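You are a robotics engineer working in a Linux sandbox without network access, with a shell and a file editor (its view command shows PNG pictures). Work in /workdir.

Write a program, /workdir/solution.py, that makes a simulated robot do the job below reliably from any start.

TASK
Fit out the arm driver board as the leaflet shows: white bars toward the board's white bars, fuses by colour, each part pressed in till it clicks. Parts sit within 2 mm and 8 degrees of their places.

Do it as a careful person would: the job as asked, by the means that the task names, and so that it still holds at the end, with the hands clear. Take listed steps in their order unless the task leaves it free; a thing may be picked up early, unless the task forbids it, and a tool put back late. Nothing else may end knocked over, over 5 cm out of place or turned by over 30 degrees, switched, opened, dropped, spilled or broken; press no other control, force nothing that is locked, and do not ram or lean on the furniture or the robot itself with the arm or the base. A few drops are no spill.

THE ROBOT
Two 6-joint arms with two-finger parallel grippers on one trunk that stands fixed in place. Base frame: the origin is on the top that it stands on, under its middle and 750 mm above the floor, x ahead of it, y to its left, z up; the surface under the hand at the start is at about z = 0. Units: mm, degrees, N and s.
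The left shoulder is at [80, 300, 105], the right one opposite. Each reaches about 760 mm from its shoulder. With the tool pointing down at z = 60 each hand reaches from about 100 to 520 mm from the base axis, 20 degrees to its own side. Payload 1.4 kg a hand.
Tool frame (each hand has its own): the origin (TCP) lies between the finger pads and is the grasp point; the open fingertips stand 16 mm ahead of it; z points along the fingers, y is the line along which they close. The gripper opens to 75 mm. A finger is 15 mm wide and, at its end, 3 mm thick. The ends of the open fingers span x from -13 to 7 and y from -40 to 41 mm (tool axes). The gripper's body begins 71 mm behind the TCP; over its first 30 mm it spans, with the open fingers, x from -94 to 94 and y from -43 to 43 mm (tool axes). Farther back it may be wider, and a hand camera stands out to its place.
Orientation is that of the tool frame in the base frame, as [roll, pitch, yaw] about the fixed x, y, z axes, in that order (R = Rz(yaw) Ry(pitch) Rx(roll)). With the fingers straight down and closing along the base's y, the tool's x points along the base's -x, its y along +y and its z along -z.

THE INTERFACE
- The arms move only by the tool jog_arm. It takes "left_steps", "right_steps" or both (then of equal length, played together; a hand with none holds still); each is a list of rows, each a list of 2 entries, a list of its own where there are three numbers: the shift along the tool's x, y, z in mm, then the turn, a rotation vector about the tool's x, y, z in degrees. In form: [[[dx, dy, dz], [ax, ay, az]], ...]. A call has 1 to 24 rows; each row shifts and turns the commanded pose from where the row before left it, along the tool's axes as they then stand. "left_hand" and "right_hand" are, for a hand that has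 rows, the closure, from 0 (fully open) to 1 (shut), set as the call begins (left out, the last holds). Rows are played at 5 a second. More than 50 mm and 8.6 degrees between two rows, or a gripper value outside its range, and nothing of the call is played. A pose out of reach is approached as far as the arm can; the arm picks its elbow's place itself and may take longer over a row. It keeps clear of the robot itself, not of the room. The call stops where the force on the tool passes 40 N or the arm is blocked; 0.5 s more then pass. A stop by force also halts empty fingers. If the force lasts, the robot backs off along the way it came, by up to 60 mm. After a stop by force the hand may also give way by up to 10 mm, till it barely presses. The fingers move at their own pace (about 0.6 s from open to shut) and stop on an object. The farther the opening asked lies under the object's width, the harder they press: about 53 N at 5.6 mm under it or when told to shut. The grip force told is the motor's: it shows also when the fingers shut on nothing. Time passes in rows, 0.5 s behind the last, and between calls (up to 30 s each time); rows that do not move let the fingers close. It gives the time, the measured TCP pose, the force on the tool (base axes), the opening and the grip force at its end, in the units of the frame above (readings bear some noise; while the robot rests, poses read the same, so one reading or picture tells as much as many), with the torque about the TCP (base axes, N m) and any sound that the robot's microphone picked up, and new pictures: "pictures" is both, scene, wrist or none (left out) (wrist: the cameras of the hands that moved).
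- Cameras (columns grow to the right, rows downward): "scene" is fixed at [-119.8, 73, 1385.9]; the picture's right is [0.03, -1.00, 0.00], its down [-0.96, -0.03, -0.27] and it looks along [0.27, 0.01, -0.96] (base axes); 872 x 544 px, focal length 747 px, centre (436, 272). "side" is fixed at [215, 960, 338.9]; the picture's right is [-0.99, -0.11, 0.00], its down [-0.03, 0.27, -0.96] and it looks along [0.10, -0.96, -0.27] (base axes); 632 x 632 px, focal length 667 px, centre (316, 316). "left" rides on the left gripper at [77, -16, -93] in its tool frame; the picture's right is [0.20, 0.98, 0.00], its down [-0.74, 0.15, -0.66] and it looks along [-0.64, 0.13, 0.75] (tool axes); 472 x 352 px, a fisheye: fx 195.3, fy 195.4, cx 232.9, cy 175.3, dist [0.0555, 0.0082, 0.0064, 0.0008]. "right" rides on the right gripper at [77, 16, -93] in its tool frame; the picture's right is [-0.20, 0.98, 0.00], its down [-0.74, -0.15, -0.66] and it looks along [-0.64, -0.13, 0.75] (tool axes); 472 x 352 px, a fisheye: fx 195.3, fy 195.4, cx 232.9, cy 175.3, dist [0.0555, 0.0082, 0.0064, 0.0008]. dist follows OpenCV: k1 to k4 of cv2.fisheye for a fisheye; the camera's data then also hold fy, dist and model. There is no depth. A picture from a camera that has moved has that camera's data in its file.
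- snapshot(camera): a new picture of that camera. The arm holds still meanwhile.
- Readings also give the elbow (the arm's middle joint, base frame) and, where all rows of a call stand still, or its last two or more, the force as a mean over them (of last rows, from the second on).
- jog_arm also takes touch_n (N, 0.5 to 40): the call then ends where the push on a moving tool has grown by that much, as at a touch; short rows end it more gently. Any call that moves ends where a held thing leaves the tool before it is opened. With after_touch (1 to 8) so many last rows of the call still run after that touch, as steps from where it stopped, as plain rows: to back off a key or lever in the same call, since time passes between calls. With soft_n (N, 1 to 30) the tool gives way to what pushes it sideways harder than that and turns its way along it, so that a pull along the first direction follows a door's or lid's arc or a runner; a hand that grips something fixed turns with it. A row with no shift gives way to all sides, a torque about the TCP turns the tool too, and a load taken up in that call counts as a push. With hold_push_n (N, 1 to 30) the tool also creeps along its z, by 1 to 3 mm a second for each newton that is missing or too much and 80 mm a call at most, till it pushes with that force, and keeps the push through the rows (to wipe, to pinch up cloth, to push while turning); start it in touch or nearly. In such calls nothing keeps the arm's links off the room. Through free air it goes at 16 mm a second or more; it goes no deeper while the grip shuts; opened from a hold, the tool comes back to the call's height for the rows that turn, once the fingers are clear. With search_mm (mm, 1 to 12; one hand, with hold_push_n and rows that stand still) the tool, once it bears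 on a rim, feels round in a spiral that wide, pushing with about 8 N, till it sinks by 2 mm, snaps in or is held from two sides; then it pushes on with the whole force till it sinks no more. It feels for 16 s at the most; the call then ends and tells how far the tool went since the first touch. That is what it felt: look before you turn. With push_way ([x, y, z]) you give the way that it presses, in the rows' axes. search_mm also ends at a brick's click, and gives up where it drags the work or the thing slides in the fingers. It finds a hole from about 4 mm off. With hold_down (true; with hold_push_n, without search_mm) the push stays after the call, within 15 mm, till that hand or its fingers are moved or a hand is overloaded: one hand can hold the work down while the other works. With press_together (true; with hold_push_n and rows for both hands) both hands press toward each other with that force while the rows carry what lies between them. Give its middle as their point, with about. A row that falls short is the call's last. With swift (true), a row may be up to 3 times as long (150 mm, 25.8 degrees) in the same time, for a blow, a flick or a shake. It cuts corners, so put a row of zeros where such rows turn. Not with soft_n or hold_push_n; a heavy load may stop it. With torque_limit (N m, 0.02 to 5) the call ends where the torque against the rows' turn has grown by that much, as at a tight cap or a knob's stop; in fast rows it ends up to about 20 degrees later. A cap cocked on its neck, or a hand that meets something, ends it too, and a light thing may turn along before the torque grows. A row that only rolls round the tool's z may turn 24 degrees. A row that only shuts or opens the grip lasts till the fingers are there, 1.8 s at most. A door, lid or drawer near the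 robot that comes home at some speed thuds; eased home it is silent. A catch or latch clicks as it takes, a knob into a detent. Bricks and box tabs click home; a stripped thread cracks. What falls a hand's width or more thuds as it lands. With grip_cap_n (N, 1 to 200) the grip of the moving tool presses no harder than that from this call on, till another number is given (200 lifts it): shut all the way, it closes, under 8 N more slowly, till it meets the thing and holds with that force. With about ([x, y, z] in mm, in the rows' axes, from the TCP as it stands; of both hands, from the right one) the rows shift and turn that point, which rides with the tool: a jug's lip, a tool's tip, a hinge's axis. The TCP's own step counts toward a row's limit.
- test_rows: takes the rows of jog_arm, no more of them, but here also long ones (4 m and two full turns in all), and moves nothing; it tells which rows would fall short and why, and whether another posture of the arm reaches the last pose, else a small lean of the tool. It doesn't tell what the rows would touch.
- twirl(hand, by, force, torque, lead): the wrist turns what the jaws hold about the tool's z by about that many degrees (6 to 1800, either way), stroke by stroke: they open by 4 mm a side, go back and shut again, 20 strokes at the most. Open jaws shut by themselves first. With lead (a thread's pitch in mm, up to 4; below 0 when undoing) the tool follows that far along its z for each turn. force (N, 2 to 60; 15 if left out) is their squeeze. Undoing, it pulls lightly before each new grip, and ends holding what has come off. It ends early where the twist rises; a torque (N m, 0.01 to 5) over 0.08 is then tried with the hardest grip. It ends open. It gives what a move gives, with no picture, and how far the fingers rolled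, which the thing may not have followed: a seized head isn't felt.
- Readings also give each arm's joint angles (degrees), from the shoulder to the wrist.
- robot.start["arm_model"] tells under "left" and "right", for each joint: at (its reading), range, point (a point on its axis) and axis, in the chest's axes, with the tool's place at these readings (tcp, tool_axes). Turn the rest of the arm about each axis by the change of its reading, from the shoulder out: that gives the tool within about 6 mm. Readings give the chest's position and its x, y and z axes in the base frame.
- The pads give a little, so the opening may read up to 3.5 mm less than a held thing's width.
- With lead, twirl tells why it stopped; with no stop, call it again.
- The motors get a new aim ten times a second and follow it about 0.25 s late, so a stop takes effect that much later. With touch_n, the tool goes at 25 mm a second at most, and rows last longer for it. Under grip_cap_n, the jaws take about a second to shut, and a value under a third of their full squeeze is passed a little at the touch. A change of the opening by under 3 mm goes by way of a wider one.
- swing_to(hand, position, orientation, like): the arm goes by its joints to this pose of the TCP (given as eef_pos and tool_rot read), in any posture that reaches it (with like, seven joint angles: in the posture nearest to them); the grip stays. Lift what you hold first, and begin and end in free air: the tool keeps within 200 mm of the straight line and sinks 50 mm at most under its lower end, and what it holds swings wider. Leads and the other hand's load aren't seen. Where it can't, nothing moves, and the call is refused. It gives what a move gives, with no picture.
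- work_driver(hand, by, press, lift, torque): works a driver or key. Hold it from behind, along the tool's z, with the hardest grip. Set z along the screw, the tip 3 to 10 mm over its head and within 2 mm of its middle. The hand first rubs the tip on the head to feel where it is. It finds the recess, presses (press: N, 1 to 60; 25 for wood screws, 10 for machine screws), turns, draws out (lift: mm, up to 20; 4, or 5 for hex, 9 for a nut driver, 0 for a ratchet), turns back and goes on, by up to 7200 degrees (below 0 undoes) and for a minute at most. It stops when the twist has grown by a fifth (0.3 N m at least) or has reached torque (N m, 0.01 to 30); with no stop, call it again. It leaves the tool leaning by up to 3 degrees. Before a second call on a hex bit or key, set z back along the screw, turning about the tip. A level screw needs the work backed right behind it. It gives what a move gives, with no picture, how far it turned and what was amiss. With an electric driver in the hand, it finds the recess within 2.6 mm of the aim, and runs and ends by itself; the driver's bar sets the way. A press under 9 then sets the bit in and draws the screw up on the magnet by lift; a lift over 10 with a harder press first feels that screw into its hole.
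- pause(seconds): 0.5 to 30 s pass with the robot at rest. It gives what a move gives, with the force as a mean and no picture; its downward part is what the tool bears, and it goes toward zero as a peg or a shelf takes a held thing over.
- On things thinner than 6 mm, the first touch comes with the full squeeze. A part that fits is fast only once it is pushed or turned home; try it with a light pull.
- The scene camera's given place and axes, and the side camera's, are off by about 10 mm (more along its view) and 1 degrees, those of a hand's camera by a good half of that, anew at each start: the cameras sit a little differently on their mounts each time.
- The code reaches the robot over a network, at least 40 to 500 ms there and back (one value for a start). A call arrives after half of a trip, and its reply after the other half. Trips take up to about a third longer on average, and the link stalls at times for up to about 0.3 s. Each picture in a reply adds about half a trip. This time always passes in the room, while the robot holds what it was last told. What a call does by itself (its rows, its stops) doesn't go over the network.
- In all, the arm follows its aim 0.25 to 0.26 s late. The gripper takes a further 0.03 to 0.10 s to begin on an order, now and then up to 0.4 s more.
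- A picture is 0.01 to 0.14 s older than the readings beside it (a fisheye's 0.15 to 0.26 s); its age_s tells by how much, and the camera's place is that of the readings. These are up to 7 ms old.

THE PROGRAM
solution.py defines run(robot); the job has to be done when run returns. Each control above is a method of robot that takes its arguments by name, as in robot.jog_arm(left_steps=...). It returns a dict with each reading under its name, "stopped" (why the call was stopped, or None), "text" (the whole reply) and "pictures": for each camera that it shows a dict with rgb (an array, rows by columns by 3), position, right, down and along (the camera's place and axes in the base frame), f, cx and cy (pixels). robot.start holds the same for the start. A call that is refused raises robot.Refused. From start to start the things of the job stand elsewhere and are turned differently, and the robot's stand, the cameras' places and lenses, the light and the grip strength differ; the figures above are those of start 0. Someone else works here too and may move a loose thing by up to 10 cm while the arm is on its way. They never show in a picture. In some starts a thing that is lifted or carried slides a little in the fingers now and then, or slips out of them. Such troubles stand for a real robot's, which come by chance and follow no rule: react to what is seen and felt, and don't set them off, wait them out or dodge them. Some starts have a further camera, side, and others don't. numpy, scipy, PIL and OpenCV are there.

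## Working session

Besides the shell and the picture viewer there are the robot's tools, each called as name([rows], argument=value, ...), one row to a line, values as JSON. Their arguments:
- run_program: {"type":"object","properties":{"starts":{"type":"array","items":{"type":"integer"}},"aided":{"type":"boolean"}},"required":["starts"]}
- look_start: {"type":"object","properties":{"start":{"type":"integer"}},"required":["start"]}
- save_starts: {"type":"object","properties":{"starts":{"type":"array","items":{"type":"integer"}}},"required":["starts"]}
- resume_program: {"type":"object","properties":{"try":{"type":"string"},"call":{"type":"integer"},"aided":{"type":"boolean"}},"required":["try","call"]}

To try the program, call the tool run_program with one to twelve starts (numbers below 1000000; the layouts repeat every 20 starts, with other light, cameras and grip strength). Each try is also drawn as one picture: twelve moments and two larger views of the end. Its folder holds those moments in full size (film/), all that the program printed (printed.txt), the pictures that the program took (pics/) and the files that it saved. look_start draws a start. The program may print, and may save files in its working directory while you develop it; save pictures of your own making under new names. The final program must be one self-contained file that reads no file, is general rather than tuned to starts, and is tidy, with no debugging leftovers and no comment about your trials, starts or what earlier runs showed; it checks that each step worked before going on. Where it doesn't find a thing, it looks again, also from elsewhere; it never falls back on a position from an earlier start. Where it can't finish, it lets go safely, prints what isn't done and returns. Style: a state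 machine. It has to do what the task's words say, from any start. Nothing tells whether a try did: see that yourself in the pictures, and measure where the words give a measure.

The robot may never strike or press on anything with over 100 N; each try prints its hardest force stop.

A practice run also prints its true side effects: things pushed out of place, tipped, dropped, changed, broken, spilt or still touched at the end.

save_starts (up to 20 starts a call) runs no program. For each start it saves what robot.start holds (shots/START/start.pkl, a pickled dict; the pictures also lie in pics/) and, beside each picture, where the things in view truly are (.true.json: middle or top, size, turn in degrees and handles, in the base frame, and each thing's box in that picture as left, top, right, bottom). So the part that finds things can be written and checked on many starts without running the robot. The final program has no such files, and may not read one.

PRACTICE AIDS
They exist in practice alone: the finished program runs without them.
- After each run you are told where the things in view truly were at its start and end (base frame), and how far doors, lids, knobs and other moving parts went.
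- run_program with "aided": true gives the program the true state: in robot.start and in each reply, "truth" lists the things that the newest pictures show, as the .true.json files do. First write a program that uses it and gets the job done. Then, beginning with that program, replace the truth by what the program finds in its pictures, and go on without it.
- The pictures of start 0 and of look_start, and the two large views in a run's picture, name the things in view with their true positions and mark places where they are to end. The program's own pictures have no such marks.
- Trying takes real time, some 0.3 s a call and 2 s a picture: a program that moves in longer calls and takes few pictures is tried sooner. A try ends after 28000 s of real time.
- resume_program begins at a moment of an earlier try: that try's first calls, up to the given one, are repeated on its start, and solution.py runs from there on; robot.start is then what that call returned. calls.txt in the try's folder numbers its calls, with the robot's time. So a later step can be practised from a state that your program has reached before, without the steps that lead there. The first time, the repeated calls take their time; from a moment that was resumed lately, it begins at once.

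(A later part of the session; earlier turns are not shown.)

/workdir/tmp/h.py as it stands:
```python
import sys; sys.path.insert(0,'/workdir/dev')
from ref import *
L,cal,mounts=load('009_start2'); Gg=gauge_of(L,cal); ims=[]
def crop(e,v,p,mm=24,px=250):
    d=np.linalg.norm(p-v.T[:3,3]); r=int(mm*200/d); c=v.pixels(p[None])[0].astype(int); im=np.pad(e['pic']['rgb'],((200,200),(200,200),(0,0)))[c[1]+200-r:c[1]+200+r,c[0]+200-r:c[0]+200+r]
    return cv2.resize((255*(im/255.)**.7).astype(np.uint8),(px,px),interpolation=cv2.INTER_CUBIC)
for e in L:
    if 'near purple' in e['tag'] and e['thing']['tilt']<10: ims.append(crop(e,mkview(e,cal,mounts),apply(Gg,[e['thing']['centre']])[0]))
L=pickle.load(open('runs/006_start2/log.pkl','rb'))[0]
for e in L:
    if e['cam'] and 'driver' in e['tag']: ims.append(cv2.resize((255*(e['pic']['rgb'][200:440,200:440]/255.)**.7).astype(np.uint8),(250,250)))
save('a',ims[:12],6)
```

```bash
cd /workdir; cat src/f_find.py src/c_models.py
```

```text
# ------------------------------------------------------------- finding things

TONE_AXES = np.array([(1 / 3, 1 / 3, 1 / 3), (0.707, -0.707, 0), (0.408, 0.408, -0.816)], np.float32).T


def tone(colours):
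    """Brightness and two axes of hue, all logarithmic."""
    return np.log(np.maximum(colours, 0) + 0.06).astype(np.float32) @ TONE_AXES


def likeness(tones, colour):
    """From 0 to 1: whether tones could be those of a colour, in other light or somewhat washed out."""
    wanted = tone(np.asarray(colour, np.float32))
    hue, seen = wanted[..., 1:], tones[..., 1:]
    strength = np.linalg.norm(hue, axis=-1)
    share = np.clip((seen * hue).sum(-1) / (strength ** 2 + 1e-4), 0.55, 1.6)
    tolerance = 0.03 + 0.14 * strength + 0.025 * np.exp(-wanted[..., 0])
    tint = ((seen - share[..., None] * hue) ** 2).sum(-1) / tolerance ** 2
    light = np.maximum(abs(tones[..., 0] - wanted[..., 0]) - 0.25, 0) / 0.25
    return np.exp(-(tint + light ** 2) / 2)


def evidence(image, inks, behind=()):
    """For each ink from -1 to 1: how much more the pixels look like it than like the ground or what is behind.

    Grey is taken for shadow where it is wide, and for slate under a sheen where it is narrow.
    """
    tones = tone(image)
    like = {name: likeness(tones, np.array(PAINT[name]) / 255) for name in {*inks, "table", "tray", "shadow"}}
    narrow = np.clip(4 * cv2.morphologyEx(tones[..., 0], cv2.MORPH_BLACKHAT, np.ones((13, 13))) - 1, 0, 1)
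    like["slate"] = np.maximum(like.get("slate", 0), narrow)
    ground = np.max([like[name] for name in ("table", "tray", "shadow")], 0) * (1 - narrow)
    ground = np.max([ground] + [likeness(tones, colour) for colour in behind], 0)
    return np.stack([like[ink] - ground for ink in inks], -1).astype(np.float32)


def grid(x, y, cell, z=0.0):
    """Points of a rectangle, rows along y and columns along x."""
    return np.stack(np.broadcast_arrays(*np.meshgrid(np.arange(*x, cell), np.arange(*y, cell)), z), -1).astype(float)


class Landmark:
    """A large thing with a flat pattern: the board, a tray or the leaflet."""

    CELL = 4

    def __init__(self, name, solids, inks, height):
        self.name, self.model, self.inks, self.height = name, Model(solids), inks, height
        self.keys = np.array([corners.mean(0) for material, corners in solids if material.split(":")[0] in inks])
        self.reach = int(np.linalg.norm(self.model.points[:, :2], axis=1).max() / self.CELL + 1) * self.CELL
        plan = np.zeros((2 * self.reach + 1,) * 2, np.uint8)
        for material, corners in sorted(solids, key=lambda solid: solid[1][:, 2].max()):
            ink = material.split(":")[0]
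            outline = cv2.convexHull((corners[:, :2] + self.reach).round().astype(np.int32))
            cv2.fillConvexPoly(plan, outline, inks.index(ink) + 1 if ink in inks else 0)
        self.plan = smooth(np.eye(len(inks) + 1, dtype=np.float32)[plan][..., 1:], 2.5)

    def pattern(self, yaw):
        size = 2 * self.reach // self.CELL + 1
        turn = rot(2, yaw)[:2, :2] / self.CELL
        return cv2.warpAffine(self.plan, np.c_[turn, size // 2 - turn @ (self.reach, self.reach)], (size, size))

    def search(self, view, x, y, yaws, plane=np.eye(4)):
        """The best score of the pattern within a rectangle of a plane, and the pose that has it."""
        points = grid((x[0] - self.reach, x[1] + self.reach + 1), (y[0] - self.reach, y[1] + self.reach + 1),
                      self.CELL, self.height)
        colours, valid = view.sample(apply(plane, points))
        marks = evidence(colours, self.inks) * valid[..., None]
        best = -1, None
        for yaw in yaws:
            pattern = self.pattern(yaw)
            scores = cv2.matchTemplate(marks, pattern, cv2.TM_CCORR) / pattern.sum()
            row, column = np.unravel_index(scores.argmax(), scores.shape)
            if scores[row, column] > best[0]:
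                best = scores[row, column], plane @ flat_pose(x[0] + column * self.CELL, y[0] + row * self.CELL, yaw)
        return best

    def sharp_share(self, view, T):
        """The share of the pattern that a view shows, from near enough and steeply enough."""
        keys = apply(T, self.keys)
        sight = view.T[:3, 3] - keys
        distance = np.linalg.norm(sight, axis=1)
        return (view.sample(keys[None])[1][0] & (distance < 420) & (sight @ T[:3, 2] > 0.4 * distance)).mean()

    def match(self, view, T, share=0.55):
        """The fit to a view from a pose nearby, if it is a convincing one."""
        if self.sharp_share(view, T) < share:
            return None
        best = fit([view], self.model, T, spread(4, 1.5), ((2, 5), (1, 4)), stiffness=3)
        if best.agreement < 0.6 or gap_between(T, best.T)[0] > 3:
            wide = fit([view], self.model, T, spread(20, 8), ((6, 8), (3, 8), (2, 4), (1, 4)), stiffness=3)
            best = max(best, wide, key=lambda found: found.agreement)
        distance, angle = gap_between(T, best.T)
        convincing = best.agreement > 0.38 and best.agreement + best.share > 0.45
        convincing |= best.agreement > 0.3 and distance < 4 and angle < 2 * DEG and share < 0.5
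        return best if convincing and self.sharp_share(view, best.T) >= share else None

    def find(self, view, T):
        """Looks for the landmark at T and then around there, or anywhere if T is None."""
        if T is None:
            area = (120, 520), (-650, 550)
        elif self.sharp_share(view, T) < 0.55:
            return None
        elif match := self.match(view, T):
            return match
        else:
            area = T[:2, 3:] + (-140, 140)
        score, found = self.search(view, *area, np.arange(0, 360, 6) * DEG)
        return self.match(view, found) if score > 0.15 else None


def find_leaflet(views):
    """The pose of the leaflet's lower edge, or None: where the views agree on its pattern of green."""
    cell, best = 6, (0.45, None)
    sheet, band = grid((-210, 210), (6, 300), cell), grid((-540, 640), (6, 300), cell)
    pattern = np.any([(abs(sheet[..., :2] - (x, y)) < (length / 2, width / 2)).all(-1)
                      for x, y, length, width in LEAFLET_PICTURES], 0).astype(np.float32)
    greens = [np.clip(tone(view.image) @ np.float32((0, -0.87, 0.5)), 0, 0.2) for view in views]
    for x in range(420, 600, 6):
        edge = flat_pose(x, 0, -90 * DEG)
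        green, valid = map(np.array, zip(*(view.sample(apply(edge @ LEAFLET_SLOPE, band), image)
                                           for view, image in zip(views, greens))))
        mean = ((green * valid).sum(0) / (valid.sum(0) + 1)).astype(np.float32)
        scores = cv2.matchTemplate(mean, pattern, cv2.TM_CCOEFF_NORMED)[0]
        if scores.max() > best[0]:
            best = scores.max(), edge @ shift(-330 + cell * scores.argmax())
    return best[1]


def sphere(count):
    """Evenly spread directions."""
    z, angle = 1 - (2 * np.arange(count) + 1) / count, 2.39996 * np.arange(count)
    return np.c_[np.sqrt(1 - z * z) * np.cos(angle), np.sqrt(1 - z * z) * np.sin(angle), z]


def turns(ups, count):
    """Rotations that bring each of a thing's directions `ups` to the top, at evenly spread yaws."""
    level = np.array([Rotation.align_vectors([(0, 0, 1)], [up])[0].as_matrix() for up in ups])
    return (rot(2, np.arange(count) * 2 * np.pi / count)[:, None] @ level).reshape(-1, 3, 3)


class Looks:
    """A part as dots of ink seen from many directions, to try thousands of poses quickly."""

    DIRECTIONS, DOTS = sphere(200), 200

    def __init__(self, solids, inks):
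        self.inks, corners = inks, np.vstack([corners for _, corners in solids])
        self.centre, radius = (corners.min(0) + corners.max(0)) / 2, np.linalg.norm(np.ptp(corners, axis=0)) / 2
        self.corners = corners[ConvexHull(corners).vertices]
        self.dots, self.dot_inks, self.areas, self.radius = [], [], [], radius
        planes = [hull_planes(corners) for _, corners in solids]
        names = np.array([inks.index(material.split(":")[0]) for material, _ in solids])
        k = np.arange(1200) + 0.5
        plate = radius * np.sqrt(k / len(k))[:, None] * np.c_[np.cos(2.39996 * k), np.sin(2.39996 * k), 0 * k]
        for direction, R in zip(self.DIRECTIONS, turns(self.DIRECTIONS, 1)):
            feet, heights = self.centre + plate @ R, []
            for faces in planes:
                slope = faces[:, :3] @ direction + 1e-9
                levels = -(feet @ faces[:, :3].T + faces[:, 3]) / slope
                top = levels[:, slope > 0].min(1)
                heights.append(np.where(top > levels[:, slope < 0].max(1), top, -np.inf))
            top = np.max(heights, 0)
            hits = np.flatnonzero(np.isfinite(top))
            chosen = hits[np.linspace(0, len(hits) - 1, self.DOTS).astype(int)]
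            self.dots.append(feet[chosen] + top[chosen, None] * direction)
            self.dot_inks.append(names[np.argmax(heights, 0)[chosen]])
            self.areas.append(np.pi * radius ** 2 * len(hits) / len(k))
        self.dots, self.dot_inks, self.areas = map(np.array, (self.dots, self.dot_inks, self.areas))

    def lying(self, R, spot):
        """Poses with the middle over a spot and the lowest corner at its height."""
        places = spot - R @ self.centre
        places[:, 2] = spot[..., 2] - (R[:, 2] @ self.corners.T).min(1)
        return pose(R, places)

    def marks(self, view, spot, reach, scenery):
        """The evidence for each ink around a spot."""
        patch = Patch(view, spot + (self.radius + reach) * sphere(20), 2)
        marks = evidence(patch.image, self.inks, patch.backdrops(scenery)) * patch.valid[..., None]
        return patch, np.pad(smooth(marks, 0.8), ((1, 1), (1, 1), (0, 0)))

    def scores(self, marked, poses, shifts):
        """For each pose and each shift of it: the evidence under its dots, in mm2 and in the mean over the views."""
        total, weights, middle = 0, 0, apply(poses, [self.centre]).mean((0, 1))
        for patch, marks in marked:
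            view = patch.view
            direction = ((apply(inv(poses), [view.T[:3, 3]])[:, 0] - self.centre) @ self.DIRECTIONS.T).argmax(1)
            at = view.pixels(apply(poses, self.dots[direction])) - patch.low + 1.5
            moves = np.rint(view.pixels(middle + shifts) - view.pixels(middle)).astype(np.int32)
            column = np.clip(at[..., :1].astype(np.int32) + moves[:, 0], 0, marks.shape[1] - 1)
            row = np.clip(at[..., 1:].astype(np.int32) + moves[:, 1], 0, marks.shape[0] - 1)
            found = marks.ravel()[(row * marks.shape[1] + column) * marks.shape[2] + self.dot_inks[direction][..., None]]
            weight = 1 / np.linalg.norm(view.T[:3, 3] - middle)
            total, weights = total + weight * found.mean(1) * self.areas[direction][:, None], weights + weight
        return total / weights

    def colour_share(self, views, T, scenery):
        """From -1 to 1: how well the views show the part's colours at a pose."""
        marked = [self.marks(view, apply(T, [self.centre])[0], 2, scenery) for view in views]
        return self.scores(marked, T[None], np.zeros((1, 3))).item() / self.areas.mean()

    def climb(self, marked, poses, shifts, keep):
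        """The best few poses, each at its best shift, and their scores."""
        scores = np.vstack([self.scores(marked, batch, shifts) for batch in np.array_split(poses, len(poses) // 40 + 1)])
        order = np.argsort(-scores.max(1))[:keep]
        return pose(p=shifts[scores[order].argmax(1)]) @ poses[order], scores[order].max(1)

    def search(self, marked, poses, reach):
        """Distinct poses that suit the evidence, the best first."""
        steps = np.arange(-reach, reach + 1, 4)
        poses = self.climb(marked, poses, np.array(list(itertools.product(steps, steps, [0]))), 24)[0]
        about = shift(*self.centre)
        for mm, degrees in ((2, 9), (1, 4.5)):
            nudges = about @ exp6(np.c_[np.zeros((7, 3)), np.vstack([np.zeros(3), np.eye(3), -np.eye(3)]) * degrees * DEG])
            shifts = mm * np.array(list(itertools.product((-1, 0, 1), repeat=3)))
            poses, scores = zip(*(self.climb(marked, T @ nudges @ inv(about), shifts, 1) for T in poses))
            poses, scores = np.vstack(poses), np.hstack(scores)
        distinct = []
        for T in poses[np.argsort(-scores)][:(scores > 0.75 * scores.max()).sum() or 1]:
            if all(gap_between(T, known)[1] > 25 * DEG for known in distinct):
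                distinct.append(T)
        return distinct

# -------------------------------------------------------------------- models

PAINT = dict(plate=(130, 130, 140), pcb=(15, 100, 60), white=(220, 210, 200), socket=(35, 42, 62), slot=(8, 10, 14),
             red=(175, 28, 28), blue=(30, 90, 175), yellow=(205, 170, 25), green=(48, 142, 62), shade=(50, 55, 45),
             text=(120, 160, 140), steel=(175, 180, 195), brass=(90, 70, 32), purple=(78, 33, 112),
             alu=(130, 128, 148), black=(20, 18, 24), orange=(220, 122, 35), glass=(12, 14, 20), navy=(31, 68, 130),
             finger=(25, 24, 24), pink=(210, 140, 150), tray=(200, 195, 200), slate=(30, 40, 59),
             paper=(190, 170, 145), table=(160, 162, 155), shadow=(100, 100, 100))
PCB_TOP, TRAY_FLOOR = 14.6, 4.0
DRIVER_X, RELAY_X, FUSE_X, PLUG_X = (-66, -22, 22, 66), (43, 78), (-72, -42, -12), (26.1, 66.1)
PCB = block("pcb", 0, 0, 186, 136.4, PCB_TOP - 1.6, PCB_TOP)


def board_solids():
    """The bare board: x along its long side, y toward the row of drivers."""
    solids = [block("plate", 0, 0, 200, 150, 1.6, 7.1), PCB]

    def stand(material, x, y, length, width, top):
        solids.append(block(material, x, y, length, width, PCB_TOP, top))

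    def paint(material, x, y, length, width, z=PCB_TOP):
        solids.append(block(material, x, y, length, width, z, z + 0.1))

    for x, lettering in zip(DRIVER_X, (18, 14, 23, 21)):
        stand("socket:driver", x, 41.24, 26.7, 32, 23.0)
        paint("white", x, 20.8, 25.3, 3.5)
        paint("text", x, 61.9, lettering, 4.5)
        for side in (-1, 1):
            paint("slot", x + side * 10.55, 41.24, 2.9, 28.7, 23.0)
    stand("socket", -56, -5.6, 51.7, 23.7, 23.0)
    paint("white", -86.3, -5.6, 3.5, 22.5)
    stand("socket", 3, -5.6, 24.6, 27.8, 23.0)
    paint("white", 3, -24.2, 23.4, 3.5)
    for side in (-1, 1):
        paint("slot", -56, -5.6 + side * 9.05, 48.2, 2.9, 23.0)
        paint("slot", 3, -5.6 + side * 11.1, 21.1, 2.9, 23.0)
    for x in RELAY_X:
        stand("socket", x, -5.6, 23.6, 16.8, 25.4)
        paint("white", x - 16.1, -5.6, 3.5, 14.7)
        paint("text", x, 7.3, 9, 4.5)
        paint("slot", x - 6.7, -5.6, 3.1, 8, 25.4)
        paint("slot", x + 5.4, -5.6, 8.9, 3.1, 25.4)
    for x in PLUG_X:
        paint("white", x, -58.2, 22.3, 3.5)
        paint("shade", x, -47.6, 20, 8.5)
        for side in (-1, 1):
            stand("green", x + side * 11, -47.6, 1.9, 11.8, 24.9)
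            stand("green", x, -47.6 + side * 5.08, 20, 1.63, 24.9)
    for x, colour in zip(FUSE_X, ("red", "blue", "yellow")):
        stand(colour, x, -47.6, 22.1, 9.1, 24.9)
        paint("text", x, -38.8, 14, 4.5)
        for side in (-1, 1):
            paint("shade:" + colour, x + side * 4.6, -47.6, 7.2, 2.7, 24.9)
    for x, y in [*itertools.product((-88, 88), (-62.9, 62.9)), (0, 18.3)]:
        solids.append(disc("steel", x, y, 1.9, PCB_TOP, 16.3))
    return solids


def moved(T, solids):
    return [(material, apply(T, corners)) for material, corners in solids]


def mark(material, x, y, z):
    return box(material, x, y, (z, z + 0.1))


def pin_rows(apart, length, turned=False):
    """A module's two headers.  As in all parts, z = 0 is at the tips of the pins."""
    solids = [block(material, 0, side * apart / 2, *size) for side in (-1, 1)
              for material, size in (("black", (length, 3.6, 7, 11.9)), ("brass:rough", (length - 2.9, 1.2, 0, 7)))]
    return moved(flat_pose(0, 0, turned * np.pi / 2), solids)


def driver_solids():
    return pin_rows(21.2, 29, True) + [
        block("purple", 0, 0, 25.9, 33, 11.9, 13.5), block("alu:rough", 0, 3.8, 16.8, 16, 13.5, 28),
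        mark("white", (-12.3, 12.3), (-16.2, -10.8), 13.5), disc("steel", -5.9, -7.7, 1.9, 13.5, 15)]


def processor_solids():
    return pin_rows(18.2, 49.5) + [
        block("slate", 0, 0, 55, 23.5, 11.9, 13.5), block("steel", 8.1, 0, 23.7, 15.9, 13.5, 16.2),
        block("steel:plug", -23, 0, 8.4, 8.4, 13.5, 16.1), mark("white", (-15.7, -10.3), (-11.15, 11.15), 13.5)]


def display_solids():
    return pin_rows(22.4, 21.2) + [
        block("navy", 0, 0, 33.8, 32.8, 11.9, 13.5), block("glass", 0, 3.3, 32, 22.1, 13.5, 15.5),
        mark("white", (-15.3, 15.3), (-15.8, -10.3), 13.5)]


def relay_solids():
    return [block("orange", 0, 0, 22.5, 15.5, 9, 33.6), mark("white", (-10.9, -5.5), (-7.3, 7.3), 33.6),
            block("brass", -6.7, 0, 1.2, 6.3, 0, 9), block("brass", 5.4, 0, 7, 1.2, 0, 9)]


def plug_solids():
    solids = [block("green", 0, 0, 21.5, 13.5, 8.4, 23), block("green:tongue", 0, 0, 17.6, 6.9, 0, 8.4),
              mark("white", (-10.2, 10.2), (-6.4, -2), 23)]
    for x in (-7.5, -2.5, 2.5, 7.5):
        solids += [disc("steel", x, 2.8, 1.8, 23, 23.2), block("black", x, -6.75, 3.2, 0.2, 11, 15.6)]
    return solids


def fuse_solids(colour):
    return [block(colour, 0, 0, 18.4, 4, 6.6, 16.8), block(colour + ":cap", 0, 0, 19.2, 5.1, 16.8, 18.8),
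            mark(colour + ":rough", (-4, 4), (-2.1, 2.1), 18.8), *(block("steel", x, 0, 5.6, 0.9, 0, 6.6) for x in (-4.6, 4.6))]


def holder(x, y, length, width, top, slots, turned=False):
    """A block in a tray; slots are (x, y, length, width)."""
    solids = [block("pink", 0, 0, length, width, TRAY_FLOOR, top)] + [block("shade", *s, top, top + 0.1) for s in slots]
    return moved(flat_pose(x, y, turned * np.pi / 2), solids)


def modules_tray_solids():
    solids = holder(-26.03, 75.36, 27, 29.9, 11.9, [(0, y, 21.1, 2.3) for y in (-11.1, 11.1)])
    solids += holder(65.8, 74.47, 53.9, 26.1, 11.9, [(0, y, 48.2, 2.3) for y in (-9.05, 9.05)])
    for x, y in itertools.product((-17.98, 66.29), (-89.32, -9.39)):
        solids += holder(x, y, 29.2, 33.8, 11.9, [(x, 0, 2.3, 28.7) for x in (-10.55, 10.55)], x > 0 and y < -50)
    return solids


def fuse_tray_solids():
    solids = []
    for x in (-71.8, 8):
        solids += holder(x, 71.86, 25.4, 19, 14.5, [(-6.7, 0, 2.6, 7.5), (5.4, 0, 8.4, 2.6)], x > 0)
        solids.append(block("shade:well", x, -5.85, 19.6, 8.2, TRAY_FLOOR, TRAY_FLOOR + 0.1))
        for side in (-1, 1):
            solids += holder(x + side * 11.4, -5.85, 3.2, 13.6, 13.6, []) + holder(x, side * 5.45 - 5.85, 19.6, 2.7, 13.6, [])
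    for x in (-76.7, -12.28, 52.14):
        solids += holder(x, -82.16, 23.7, 11, 13.6, [(x, 0, 6.8, 2.2) for x in (-4.6, 4.6)])
    return solids


TRAY_BOTTOM = block("tray", 0, 0, 274.7, 291.7, 0, TRAY_FLOOR)
TRAY_RIM = [block("tray:rim", side * x, side * y, length, width, 0, 9.5) for side in (-1, 1)
            for x, y, length, width in ((138.67, 0, 2.7, 285), (0, 147.2, 268, 2.7))]
TRAY_CARD = block("paper", 0, 147.7, 91.6, 2, TRAY_FLOOR, 40.5)


# The leaflet's green pictures, x along its lower edge and y up its slope, and the slices that cover its stand.
LEAFLET_PICTURES = ((-152, 196, 80, 45), (-52, 196, 80, 45), (48, 193, 80, 48), (157, 200, 84, 76),
                    (-155, 65, 94, 85), (-58, 55, 90, 80), (49, 74, 80, 46), (150, 69, 90, 67))
LEAFLET_SLOPE = pose(rot(0, 60 * DEG))
LEAFLET_SLICES = [box("paper", (-218, 218), (y - 8, 200), (0, min(1.73 * y + 14, 270)))[1] for y in range(0, 156, 6)]

# Sections of a finger: z, the two ends in x, the inner face, the outer face at the low and at the high x.
TIP = 15.0
FINGER = ((13.8, -6.0, 5.85, 0, 2, 2.75), (-7.2, -24.4, 5.4, 0.3, 5, 6.5), (-24, -40.5, 5.9, 1.8, 8, 11.7),
          (-39, -57.8, 5.6, 2.5, 13, 18.6), (-55, -88, 7.7, 2.7, 17, 22.1))


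def finger_solids(gap):
    return [(f"finger:{side}{k}",
             np.array([(x, side * (gap / 2 + y), z) for z, low, high, inner, thin, thick in FINGER[k:k + 2]
                       for x, y in ((low, inner), (high, inner), (high, thick), (low, thin))]))
            for side in (-1, 1) for k in range(len(FINGER) - 1)]


def palm_model(gap):
    """What else of the gripper shows in its own camera."""
    roots = [box("finger", (-88, 9), (side * gap / 2, side * (gap / 2 + 23)), (-72, -54)) for side in (-1, 1)]
    return Model(roots + [box("finger", (-94, 13), (y, y + 31), (-85, -67)) for y in (-62, -31, 0, 31)])
```

```bash
cd /workdir; cat src/b_vision.py; cat dev/h.py
```

```text
# ----------------------------------------------------------- render and match

def box(material, x, y, z):
    return material, np.array(list(itertools.product(x, y, z)), float)


def block(material, x, y, length, width, z0, z1):
    return box(material, (x - length / 2, x + length / 2), (y - width / 2, y + width / 2), (z0, z1))


def disc(material, x, y, radius, z0, z1):
    angles = (np.arange(8) + 0.5) * np.pi / 4
    return material, np.array([(x + radius * np.cos(a), y + radius * np.sin(a), z) for a in angles for z in (z0, z1)])


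def hull_planes(corners):
    planes = ConvexHull(corners).equations
    return planes[np.unique(planes.round(4) + 0.0, axis=0, return_index=True)[1]]


class Model:
    """Convex solids.  Faces of one material that look the same way form a region of one colour."""

    def __init__(self, solids):
        self.regions, self.spans, self.starts = [], [], []
        planes, ids, points = [], [], []
        for material, corners in solids:
            faces, size = hull_planes(corners), np.ptp(corners, axis=0)
            self.spans.append((len(planes), len(planes) + len(faces)))
            for face in faces:
                axis = int(np.abs(face[:3]).argmax())
                region = (material, axis, 1 if face[axis] > 0 else -1)
                if size.min() < 0.35:
                    region = (material, int(size.argmin()), 1)
                if region not in self.regions:
                    self.regions.append(region)
                planes.append(face)
                ids.append(self.regions.index(region))
            if size.max() > 45:  # long edges bend in a fisheye picture
                i, j = np.triu_indices(len(corners), 1)
                corners = np.vstack([corners] + [corners[i] * t + corners[j] * (1 - t) for t in (0.2, 0.4, 0.6, 0.8)])
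            self.starts.append(sum(map(len, points)))
            points.append(corners)
        self.planes, self.ids, self.points = np.array(planes), np.array(ids), np.vstack(points)
        self.solids = [corners for _, corners in solids]
        self.paint = np.array([PAINT[name.split(":")[0]] for name, _, _ in self.regions]) / 255
        self.rough = np.array([name.endswith(":rough") for name, _, _ in self.regions], np.float32)
        self.facing = np.array([sign * np.eye(3)[axis] for _, axis, sign in self.regions])

    def colours(self, T):
        """The colour to expect of each region under light from above."""
        return self.paint * (0.72 + 0.28 * self.facing @ T[2, :3])[:, None]


class View:
    """A fisheye picture and the pose of its camera."""

    BLUR = 0.85

    def __init__(self, picture, T):
        self.image, self.T, self.scenery = picture["rgb"].astype(np.float32) / 255, T, []
        self.focal = np.array([picture["f"], picture["fy"]])
        self.centre = np.array([picture["cx"], picture["cy"]])
        self.angles = np.linspace(0, 2.2, 600)
        self.radii = self.angles * np.polyval(list(picture["dist"][::-1]) + [1], self.angles ** 2)
        height, width = self.image.shape[:2]
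        self.size = np.array([width, height])
        u, v = np.meshgrid(np.arange(width), np.arange(height))
        self.valid = (np.hypot(u - width / 2, v - height / 2) < width / 2 - 8).astype(np.float32)
        pixels = self.image[::4, ::4]
        bare = (np.ptp(pixels, axis=-1) < 0.16 * pixels.max(-1)) & (pixels.min(-1) > 0.2)
        bare &= np.tensordot(T[2, :3], self.rays(u[::4, ::4], v[::4, ::4]), 1) < -0.3
        if bare.sum() > 300:
            self.image *= 0.65 / np.median(pixels[bare])

    def project(self, points):
        """Pixels of points given in the camera's frame."""
        r = np.hypot(points[..., 0], points[..., 1]) + 1e-9
        radius = np.interp(np.arctan2(r, points[..., 2]), self.angles, self.radii)
        return points[..., :2] * (radius / r)[..., None] * self.focal + self.centre

    def pixels(self, points):
        """Pixels of points given in the world."""
        return self.project((points - self.T[:3, 3]) @ self.T[:3, :3])

    def rays(self, u, v):
        x, y = (u - self.centre[0]) / self.focal[0], (v - self.centre[1]) / self.focal[1]
        r = np.hypot(x, y) + 1e-9
        angle = np.interp(r, self.radii, self.angles)
        return np.stack([x * np.sin(angle) / r, y * np.sin(angle) / r, np.cos(angle)])

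    def sample(self, points, image=None):
        """Colours at a grid of world points, and where they are valid."""
        at = self.pixels(points).astype(np.float32)
        source = self.image if image is None else image
        return cv2.remap(source, at, None, cv2.INTER_LINEAR), cv2.remap(self.valid, at, None, cv2.INTER_LINEAR) > 0.99

    def hide(self, model, T, margin):
        """A copy of the view in which a model, grown by some pixels, is masked out."""
        mask = np.zeros(self.valid.shape, np.uint8)
        for corners in np.split(self.pixels(apply(T, model.points)), model.starts[1:]):
            cv2.fillConvexPoly(mask, cv2.convexHull(corners.round().astype(np.int32)), 1)
        view = copy.copy(self)
        view.valid = self.valid * (1 - cv2.dilate(mask, np.ones((2 * margin + 1,) * 2, np.uint8)))
        return view

    def share_seen(self, points):
        return self.sample(points[None])[1].mean()


def smooth(image, sigma):
    size = 2 * int(2.6 * sigma + 0.5) + 1
    return cv2.GaussianBlur(image, (size, size), sigma, borderType=cv2.BORDER_REPLICATE).reshape(image.shape)


def fill(image, known):
    """Spreads the known pixels into the rest."""
    weight = known.astype(np.float32)[..., None] + 1e-9
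    both = np.concatenate([image * weight, weight], -1)
    total = both + both.mean((0, 1)) * 1e-5
    for k, sigma in enumerate((1.2, 3, 8)):
        total += smooth(both, sigma) * 0.03 ** (k + 1)
    return total[..., :3] / total[..., 3:]


class Patch:
    """The part of a view around some world points, in cells of `step` pixels with 2 x 2 rays each."""

    FINE = 2

    def __init__(self, view, points, margin, step=1):
        at = view.pixels(points)
        low = np.clip(at.min(0) - margin, 0, view.size - 4 * step).astype(int)
        high = np.clip(at.max(0) + margin, low + 4 * step, view.size).astype(int)
        self.view, self.step, self.low = view, step, low
        self.width, self.height = width, height = (high - low) // step
        cut = np.s_[low[1]:low[1] + height * step, low[0]:low[0] + width * step]
        self.image = cv2.resize(view.image[cut], (width, height), interpolation=cv2.INTER_AREA)
        self.valid = cv2.resize(view.valid[cut], (width, height), interpolation=cv2.INTER_AREA)
        self.blur = view.BLUR / step
        if step > 1:
            self.image, self.blur = smooth(self.image, 0.7), np.hypot(self.blur, 0.7)
        j, i = np.meshgrid(np.arange(width * self.FINE), np.arange(height * self.FINE))
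        self.cell = i // self.FINE * width + j // self.FINE
        u = low[0] - 0.5 + (j + (i * 0.382 + 0.2) % 1) * step / self.FINE
        v = low[1] - 0.5 + (i + (j * 0.382 + 0.7) % 1) * step / self.FINE
        self.rays = view.rays(u, v).astype(np.float32)
        self.set_scenery(())

    def set_scenery(self, scenery):
        """Renders the (model, pose) pairs that stay put while another model is matched."""
        self.near, self.label = np.zeros(self.cell.shape, np.float32), np.zeros(self.cell.shape, np.int32)
        self.colours = np.zeros((1, 3))
        for model, T in scenery:
            self.cast(model, T, self.near, self.label, len(self.colours))
            self.colours = np.vstack([self.colours, model.colours(T)])

    def backdrops(self, scenery):
        """The scenery in its paint, several times and a little shifted; white where there is none."""
        self.set_scenery(scenery)
        self.colours[0] = 1
        image = self.colours.astype(np.float32)[self.label[::self.FINE, ::self.FINE]]
        return [np.roll(image, way, (0, 1)) for way in ((0, 0), (-2, -1), (1, -2), (2, 1), (-1, 2))]

    def cast(self, model, T, near, label, first):
        """Draws region numbers from `first` on into label, and inverse distances into near."""
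        T = inv(self.view.T) @ T
        normals = model.planes[:, :3] @ T[:3, :3].T
        offsets = normals @ T[:3, 3] - model.planes[:, 3]
        scaled = (normals / np.where(abs(offsets) < 1e-6, 1e-6, offsets)[:, None]).astype(np.float32)
        at = (self.view.project(apply(T, model.points)) - self.low + 0.5) * self.FINE / self.step
        lows = np.clip(np.minimum.reduceat(at, model.starts) - 2, 0, near.shape[::-1]).astype(int).tolist()
        highs = np.clip(np.maximum.reduceat(at, model.starts) + 3, 0, near.shape[::-1]).astype(int).tolist()
        for (a, b), (x0, y0), (x1, y1) in zip(model.spans, lows, highs):
            if x1 <= x0 or y1 <= y0:
                continue
            front = offsets[a:b] < 0
            if not front.any():
                continue
            rays = self.rays[:, y0:y1, x0:x1].reshape(3, -1)
            entries = scaled[a:b][front] @ rays
            entry = entries.min(0)
            hit = np.flatnonzero((entry > near[y0:y1, x0:x1].ravel()) & (entry > (scaled[a:b][~front] @ rays).max(0)))
            y, x = np.divmod(hit, x1 - x0)
            near[y + y0, x + x0] = entry[hit]
            label[y + y0, x + x0] = first + model.ids[a:b][front][entries[:, hit].argmin(0)]


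class Match:
    """How well a model at pose T explains a patch, with the colours of its regions left free."""

    def __init__(self, patch, model, T, stiffness=1.0):
        self.patch, self.model, self.T = patch, model, T
        self.noise, self.band = (0.06, 3) if patch.step == 1 else (0.1, 5)
        self.near, label = patch.near.copy(), patch.label.copy()
        patch.cast(model, T, self.near, label, len(patch.colours))
        expected = np.vstack([patch.colours, model.colours(T)])
        present = np.bincount(label.ravel(), minlength=len(expected)) > 0
        present[0] = True
        self.used = np.flatnonzero(present)
        self.label = (np.cumsum(present) - 1)[label]
        self.own = self.used >= len(patch.colours)
        count = len(self.used)
        shares = np.bincount((patch.cell * count + self.label).ravel(), minlength=patch.valid.size * count)
        shares = smooth(shares.astype(np.float32).reshape(patch.height, patch.width, -1) / patch.FINE ** 2, patch.blur)
        self.cover = shares[..., self.own].sum(-1)
        self.area = (self.cover * patch.valid).sum()
        bare = (shares[..., 0] > 0.97) & (patch.valid > 0.9)
        if patch.step == 1 or not bare.any():
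            self.ground = fill(patch.image, bare)
        else:
            self.ground = np.broadcast_to(np.median(patch.image[bare], 0), patch.image.shape)
        self.shares, seen = shares, (patch.image - shares[..., :1] * self.ground).reshape(-1, 3)
        self.valid = patch.valid * (1 - 0.9 * shares[..., self.own] @ model.rough[self.used[self.own] - len(patch.colours)])
        shares, valid = shares[..., 1:].reshape(len(seen), -1), self.valid.ravel()
        self.expected, weight = expected[self.used[1:]], valid
        for _ in range(2):
            weighted = shares * weight[:, None]
            self.colours = np.linalg.solve(weighted.T @ shares + stiffness * np.eye(count - 1),
                                           weighted.T @ seen + stiffness * self.expected).astype(np.float32)
            rest = seen - shares @ self.colours
            weight = valid / (1 + (rest ** 2).sum(1) / (3 * self.noise) ** 2)
        self.areas, self.rest = valid @ shares, rest.reshape(patch.image.shape)
        self.trust = weight.reshape(patch.height, patch.width, 1)
        self.detail = self.high_pass(self.rest)
        error = (self.detail ** 2).sum(-1).ravel() / self.noise ** 2
        self.weight, self.cost = valid / (1 + error), valid @ np.log1p(error)

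    def high_pass(self, image):
        """Takes out slow changes of light, such as shadows and sheen."""
        return image - smooth(image * self.trust, self.band) / (smooth(self.trust, self.band) + 1e-4)

    def edges(self, *images):
        """A weight that is high along the model's edges, and the fine detail of the images."""
        valid = self.patch.valid[..., None]
        lines = smooth(np.abs(np.gradient(self.shares[..., self.own], axis=(0, 1))).sum((0, 3)), 1)
        details = [(image - smooth(image * valid, 2) / (smooth(valid, 2) + 1e-4)) * valid for image in images]
        return np.minimum(lines / 0.3, 1) * self.valid ** 2, *details

    def agreement(self):
        """How well the picture's edges correlate with those of the model in its paint."""
        painted = self.shares[..., 1:] @ self.expected.astype(np.float32) + self.shares[..., :1] * self.ground
        weight, drawn, seen = self.edges(painted, self.patch.image)
        both, first, second = ((weight * (a * b).sum(-1)).sum() for a, b in ((drawn, seen), (drawn, drawn), (seen, seen)))
        return both / np.sqrt(first * second + 1e-9)

    def edge_strength(self):
        """Along the model's edges, by length and contrast: what the picture has, and what the model leaves over."""
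        weight, *details = self.edges(self.patch.image, self.rest.astype(np.float32))
        view = self.patch.view
        scale = np.linalg.norm(view.T[:3, 3] - self.T[:3, 3]) / view.focal[0]
        return [scale * (weight * np.log1p((detail ** 2).sum(-1) / 0.04 ** 2)).sum() for detail in details]

    def slopes(self):
        """Change of the picture with a step of the pose in the model's own frame."""
        patch = self.patch
        T = inv(patch.view.T) @ self.T
        label, near, cell, width = self.label.ravel(), self.near.ravel(), patch.cell.ravel(), self.label.shape[1]
        table, ground = np.vstack([(0, 0, 0), self.colours]).astype(np.float32), self.ground.reshape(-1, 3)
        slopes = np.zeros(patch.valid.size * 18)
        for axis, stride in enumerate((1, width)):
            a = np.flatnonzero(label[:-stride] != label[stride:])
            a = a[a % width < width - 1]
            front = np.where(near[a] > near[a + stride], a, a + stride)
            a, front = a[self.own[label[front]]], front[self.own[label[front]]]
            b = a + stride
            points = (patch.rays.reshape(3, -1)[:, front] / near[front]).T.astype(float)
            at = patch.view.project(points + 0.01 * np.vstack([(0, 0, 0), T[:3, :3].T])[:, None])[..., axis]
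            flow = (at[1:] - at[0]).T * 100 / (patch.step * patch.FINE)
            flow = np.hstack([flow, np.cross(apply(inv(T), points), flow)])
            before, after = (np.where(label[i, None] == 0, ground[cell[i]], table[label[i]]) for i in (a, b))
            change = ((before - after)[:, :, None] * flow[:, None, :]).ravel() / 2
            for i in (a, b):
                slopes += np.bincount((cell[i][:, None] * 18 + np.arange(18)).ravel(), change, slopes.size)
        slopes = slopes.astype(np.float32).reshape(patch.height, patch.width, 18)
        return self.high_pass(smooth(slopes, patch.blur)).reshape(-1, 6)

    def normal_equations(self):
        slopes = self.slopes()
        weighted = slopes * np.repeat(self.weight, 3)[:, None] / self.noise ** 2
        return (weighted.T @ slopes).astype(float), (weighted.T @ self.detail.ravel()).astype(float)


@dataclass
class Fit:
    T: np.ndarray
    information: np.ndarray
    matches: list

    @property
    def agreement(self):
        return np.average([match.agreement() for match in self.matches],
                          weights=[np.sqrt(match.area) + 1e-6 for match in self.matches])

    @cached_property
    def edges(self):
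        return np.mean([match.edge_strength() for match in self.matches], 0)

    @property
    def explained(self):
        """How much of the pictures' edges the model accounts for."""
        return self.edges[0] - self.edges[1]

    @property
    def share(self):
        return self.explained / (self.edges[0] + 1e-6)


def fit(views, model, T, sigma, levels=((2, 5), (1, 5)), scenery=(), stiffness=1.0, wobble=0.0):
    """Moves a model from T until it matches the views, coarse to fine.

    Sigma tells how far it may be from T, in its own axes; the cameras may be off by about `wobble` mm, all or each.
    """
    start, prior = T, np.diag(1 / sigma ** 2) if sigma.ndim == 1 else np.linalg.inv(sigma)
    play = np.array([np.diag(spread(mm, 0.3 * mm) ** 2) for mm in np.broadcast_to(wobble, len(views))])
    offsets = np.zeros((len(views), 6))
    for step, rounds in levels:
        patches = [Patch(view, apply(T, model.points), 7 * step, step) for view in views]
        for patch in patches:
            patch.set_scenery([*scenery, *patch.view.scenery])
        for _ in range(rounds):
            matches = [Match(patch, model, T @ exp6(offset), stiffness) for patch, offset in zip(patches, offsets)]
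            normals, pulls = map(np.array, zip(*(match.normal_equations() for match in matches)))
            yields = np.linalg.inv(np.eye(6) + normals @ play)
            pulls = 1.3 * pulls + np.einsum("nij,nj->ni", normals, offsets)
            information = (yields @ normals).sum(0)
            move = np.linalg.solve(information + prior,
                                   np.einsum("nij,nj->i", yields, pulls) + prior @ log6(inv(T) @ start))
            T, before = T @ exp6(move), offsets
            offsets = np.einsum("nij,nj->ni", play @ yields, pulls - normals @ move)
            change = move + offsets - before
            if np.einsum("ni,nij,nj", change, normals, change) < 0.5 * len(views):
                break
    return Fit(T, information, matches)
"""dev harness: logging, state pickles, resume"""
from sol import *
import sol,pickle,time,glob,io,os,traceback,sys
np.set_printoptions(precision=2,suppress=True,linewidth=170)
D6=lambda T:log6(T)/spread(1,1)
LOG=[None]
def dprint(*a):
    if LOG[0]: print(*a,file=LOG[0],flush=True)
    else: print(*a)
sol.dprint=dprint
KNOWN=('stopped','text','time_s','eef_pos','tool_rot','force','torque','gap','angles','elbow','position','axes','pictures','truth','taken','arm_model','so far')
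class Rob:
    def __init__(s,robot,n=0): s.robot=robot; s.start=robot.start; s.Refused=robot.Refused; s.n=n; s.truth=robot.start.get('truth') or []; s.last=robot.start; s.trace=[]
    def __getattr__(s,name):
        def call(**k):
            try: r=getattr(s.robot,name)(**k)
            except s.Refused as e: dprint('   ! refused',name,e); raise
            s.n+=1; s.last=r; s.truth=r.get('truth') or s.truth
            s.trace.append((s.n,name,k,{a:b for a,b in r.items() if a not in('pictures','truth')}))
            for key in r:
                if not key.endswith(KNOWN) and 'allow' not in key: dprint('   !',s.n,key,':',str(r[key])[:200])
            if r.get('stopped'): dprint('   !',s.n,'stopped',r['stopped'])
            return r
        return call
class P(pickle.Pickler):
    def persistent_id(s,o):
        if isinstance(o,Rob): return ('robot',)
        if isinstance(o,tuple) and len(o)==5 and o[0] is Stopped: return ('troubles',)
        if isinstance(o,Kind): return ('kind',o.name)
        if isinstance(o,Terrain): return ('none',)
        if isinstance(o,np.ndarray) and o.ndim==3 and o.shape[2]==3 and o.shape[0]>300: return ('none',)
class U(pickle.Unpickler):
    def persistent_load(s,p): return s.rob if p[0]=='robot' else (Stopped,Blocked,getattr(s.rob,'Refused',Blocked),ValueError,cv2.error) if p[0]=='troubles' else None if p[0]=='none' else KINDS[p[1]]
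KL=leaflet_order(); KINDS={k.name:k for k in KL}; sol.leaflet_order=lambda:KL
def load_state(f,rob=None):
    u=U(open(f,'rb')); u.rob=rob; return u.load()
VIEWS=[]
_view=Arm.view
def view(s):
    v=_view(s); r=s.robot
    if isinstance(r,Rob): VIEWS.append(dict(n=r.n,side=s.side,q=s.q,way=s.way,gap=s.gap,T=v.T,tool=v.fingers[1],truth=r.truth,pic={k:x for k,x in s.reply['pictures'][s.side].items() if k!='rgb'})); v.n=r.n
    return v
Arm.view=view
def desc(p):
    if not p: return 'NONE'
    h=lambda x:'%s w%.0f g%.0f c%.1f p%s z%s'%(x.arm.side[0],x.grasp.width,x.gap-x.grasp.width,x.cost,x.grasp.T[:3,3].round(),x.grasp.T[:3,2].round(1))
    return '%.1f %s | %s | %s'%(p.cost,'hand%s'%p.station[:3,3].round() if p.station is not None else 'seat%s'%p.goal[:2,3].round() if p.seat else 'down%s'%p.goal[:2,3].round(),h(p.pick),h(p.put))
FITS=[]
class Dev(Job):
    def dev(s,tag,a,b=None,c=None):
        n=s.rob.n
        if tag=='plan': dprint('   plan',desc(a))
        elif isinstance(a,Fit):
            m=a.matches[0]; dprint('   %d %s d%s ag %.2f ex %.0f'%(n,tag,D6(inv(b)@a.T),a.agreement,a.explained)+(' | slid d%s ex %.0f'%(D6(inv(a.T)@c.T),c.explained) if c and c.explained>1.04*a.explained else ''))
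            I=m.patch.image; im=np.hstack([np.clip(I,0,1)**.8,np.clip(I-m.rest,0,1)**.8])*255; cv2.imwrite('m/%03d_%s.png'%(n,tag),im[...,::-1].astype(np.uint8))
            FITS.append((n,tag,s.kind and s.kind.name,a.T,b))
        elif a is None: dprint('   %d %s NONE'%(n,tag))
        elif b is not None: dprint('   %d %s d%s'%(n,tag,D6(inv(b)@a)))
        else: dprint('   %d %s'%(n,tag),a)
    def setback(s,reason,weight=1):
        if sys.exc_info()[0] and issubclass(sys.exc_info()[0],(ValueError,cv2.error)): traceback.print_exc(file=LOG[0])
        dprint('   ** %d %s'%(s.rob.n,reason)); s.setbacks[s.kind]+=weight; s.notes=getattr(s,'notes',[])+['%d %s %s'%(s.rob.n,s.kind and s.kind.name[:4],reason[:28])]
    SAVE=('choose','decide','route','align','review')
    LIMIT=800; T0=time.time(); MINUTES=62; NOTES=32
    def step(s,state):
        name=state.__name__
        dprint('[%d %.0fs cpu %.0f real %.0f,%dM] %s %s'%(s.rob.n,s.rob.last['time_s'],time.process_time(),time.time()-s.T0,rss(),name,s.kind.name if s.kind else ''))
        if name in s.SAVE:
            s.state=name; P(open('st/%03d_%s_%.1f.pkl'%(s.rob.n,name,s.rob.last['time_s']),'wb')).dump((s.rob.n,s.rob.last['time_s'],s.__dict__))
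        if s.rob.n>s.LIMIT or time.time()-s.T0>60*s.MINUTES or len(getattr(s,'notes',[]))>s.NOTES or os.path.exists('/workdir/STOP') or os.path.exists('STOP'): return None
        nxt=super().step(state)
        if name in('survey','search'):
            for p in s.world.parts: dprint('    ',p.kind.name,p.middle,'%.0f'%p.score)
        return nxt
JOB=[None]
World.dev=lambda s,*a:JOB[0] and JOB[0].dev(*a)
def main(robot,cls=Dev,state=None):
    rob=Rob(robot); LOG[0]=open('dev.txt','w'); os.makedirs('m',exist_ok=True); os.makedirs('st',exist_ok=True); job=None
    try:
        if robot.start['time_s']>0:
            f=sorted(glob.glob('/workdir/runs/*_start%s/st/*_%.1f.pkl'%(os.getcwd().split('start')[-1],robot.start['time_s'])),key=os.path.getmtime)
            run0=f[0].split('/')[3]; f=[x for x in f if x.split('/')[3]==run0][0]
            JOB[0]=job=cls.__new__(cls); n,t,d=load_state(f,rob); job.__dict__=d; rob.n=n; job.notes=[]; dprint('resumed',f); job.survey_terrain()
            if hasattr(job,'resumed'): job.resumed()
            st=getattr(job,state or job.state)
            while st: st=job.step(st)
        else: JOB[0]=job=cls(rob); job.rob=rob; job.run()
    except Exception: traceback.print_exc(file=sys.stdout)
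    finally:
        pickle.dump((VIEWS,rob.trace,FITS),open('log.pkl','wb')); N=getattr(job,'notes',[])
        import resource; print(rob.n,'calls, cpu %.0f rss %.0f seats %d;'%(time.process_time(),resource.getrusage(0).ru_maxrss/1e3,sum(x.taken for x in job.world.seats)),len(N),'setbacks:','; '.join(N[:14]))
def run(robot): main(robot)
class Run:
    """a logged run"""
    def __init__(s,name):
        s.dir=min(glob.glob('/workdir/runs/%s*'%name),key=len); s.V,s.trace,s.F=pickle.load(open(s.dir+'/log.pkl','rb')); s.VN={v['n']:v for v in s.V}
        fs=sorted(glob.glob(s.dir+'/pics/*.png'),key=lambda f:int(f.split('/')[-1].split('_')[0])); s.files=dict(zip(sorted(s.VN)[::-1],fs[::-1]))
    def view(s,n):
        v=s.VN[n]; rgb=cv2.imread(s.files[n])[...,::-1]; w=View(dict(v['pic'],rgb=rgb),v['T'])
        w.side,w.q,w.way,w.gap,w.sure,w.n=v['side'],v['q'],v['way'],v['gap'],True,n; w.fingers=(Model(finger_solids(v['gap'])),v['tool'])
        return w.hide(palm_model(v['gap']),v['tool'],3)
    def state(s,n,name=''):
        fs=[f for f in glob.glob(s.dir+'/st/*%s*.pkl'%name) if int(f.split('/')[-1].split('_')[0])<=n]
        f=max(fs,key=lambda f:int(f.split('/')[-1].split('_')[0])); job=Dev.__new__(Dev); job.__dict__=load_state(f,type('R',(),dict(n=n))())[2]; return job
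```

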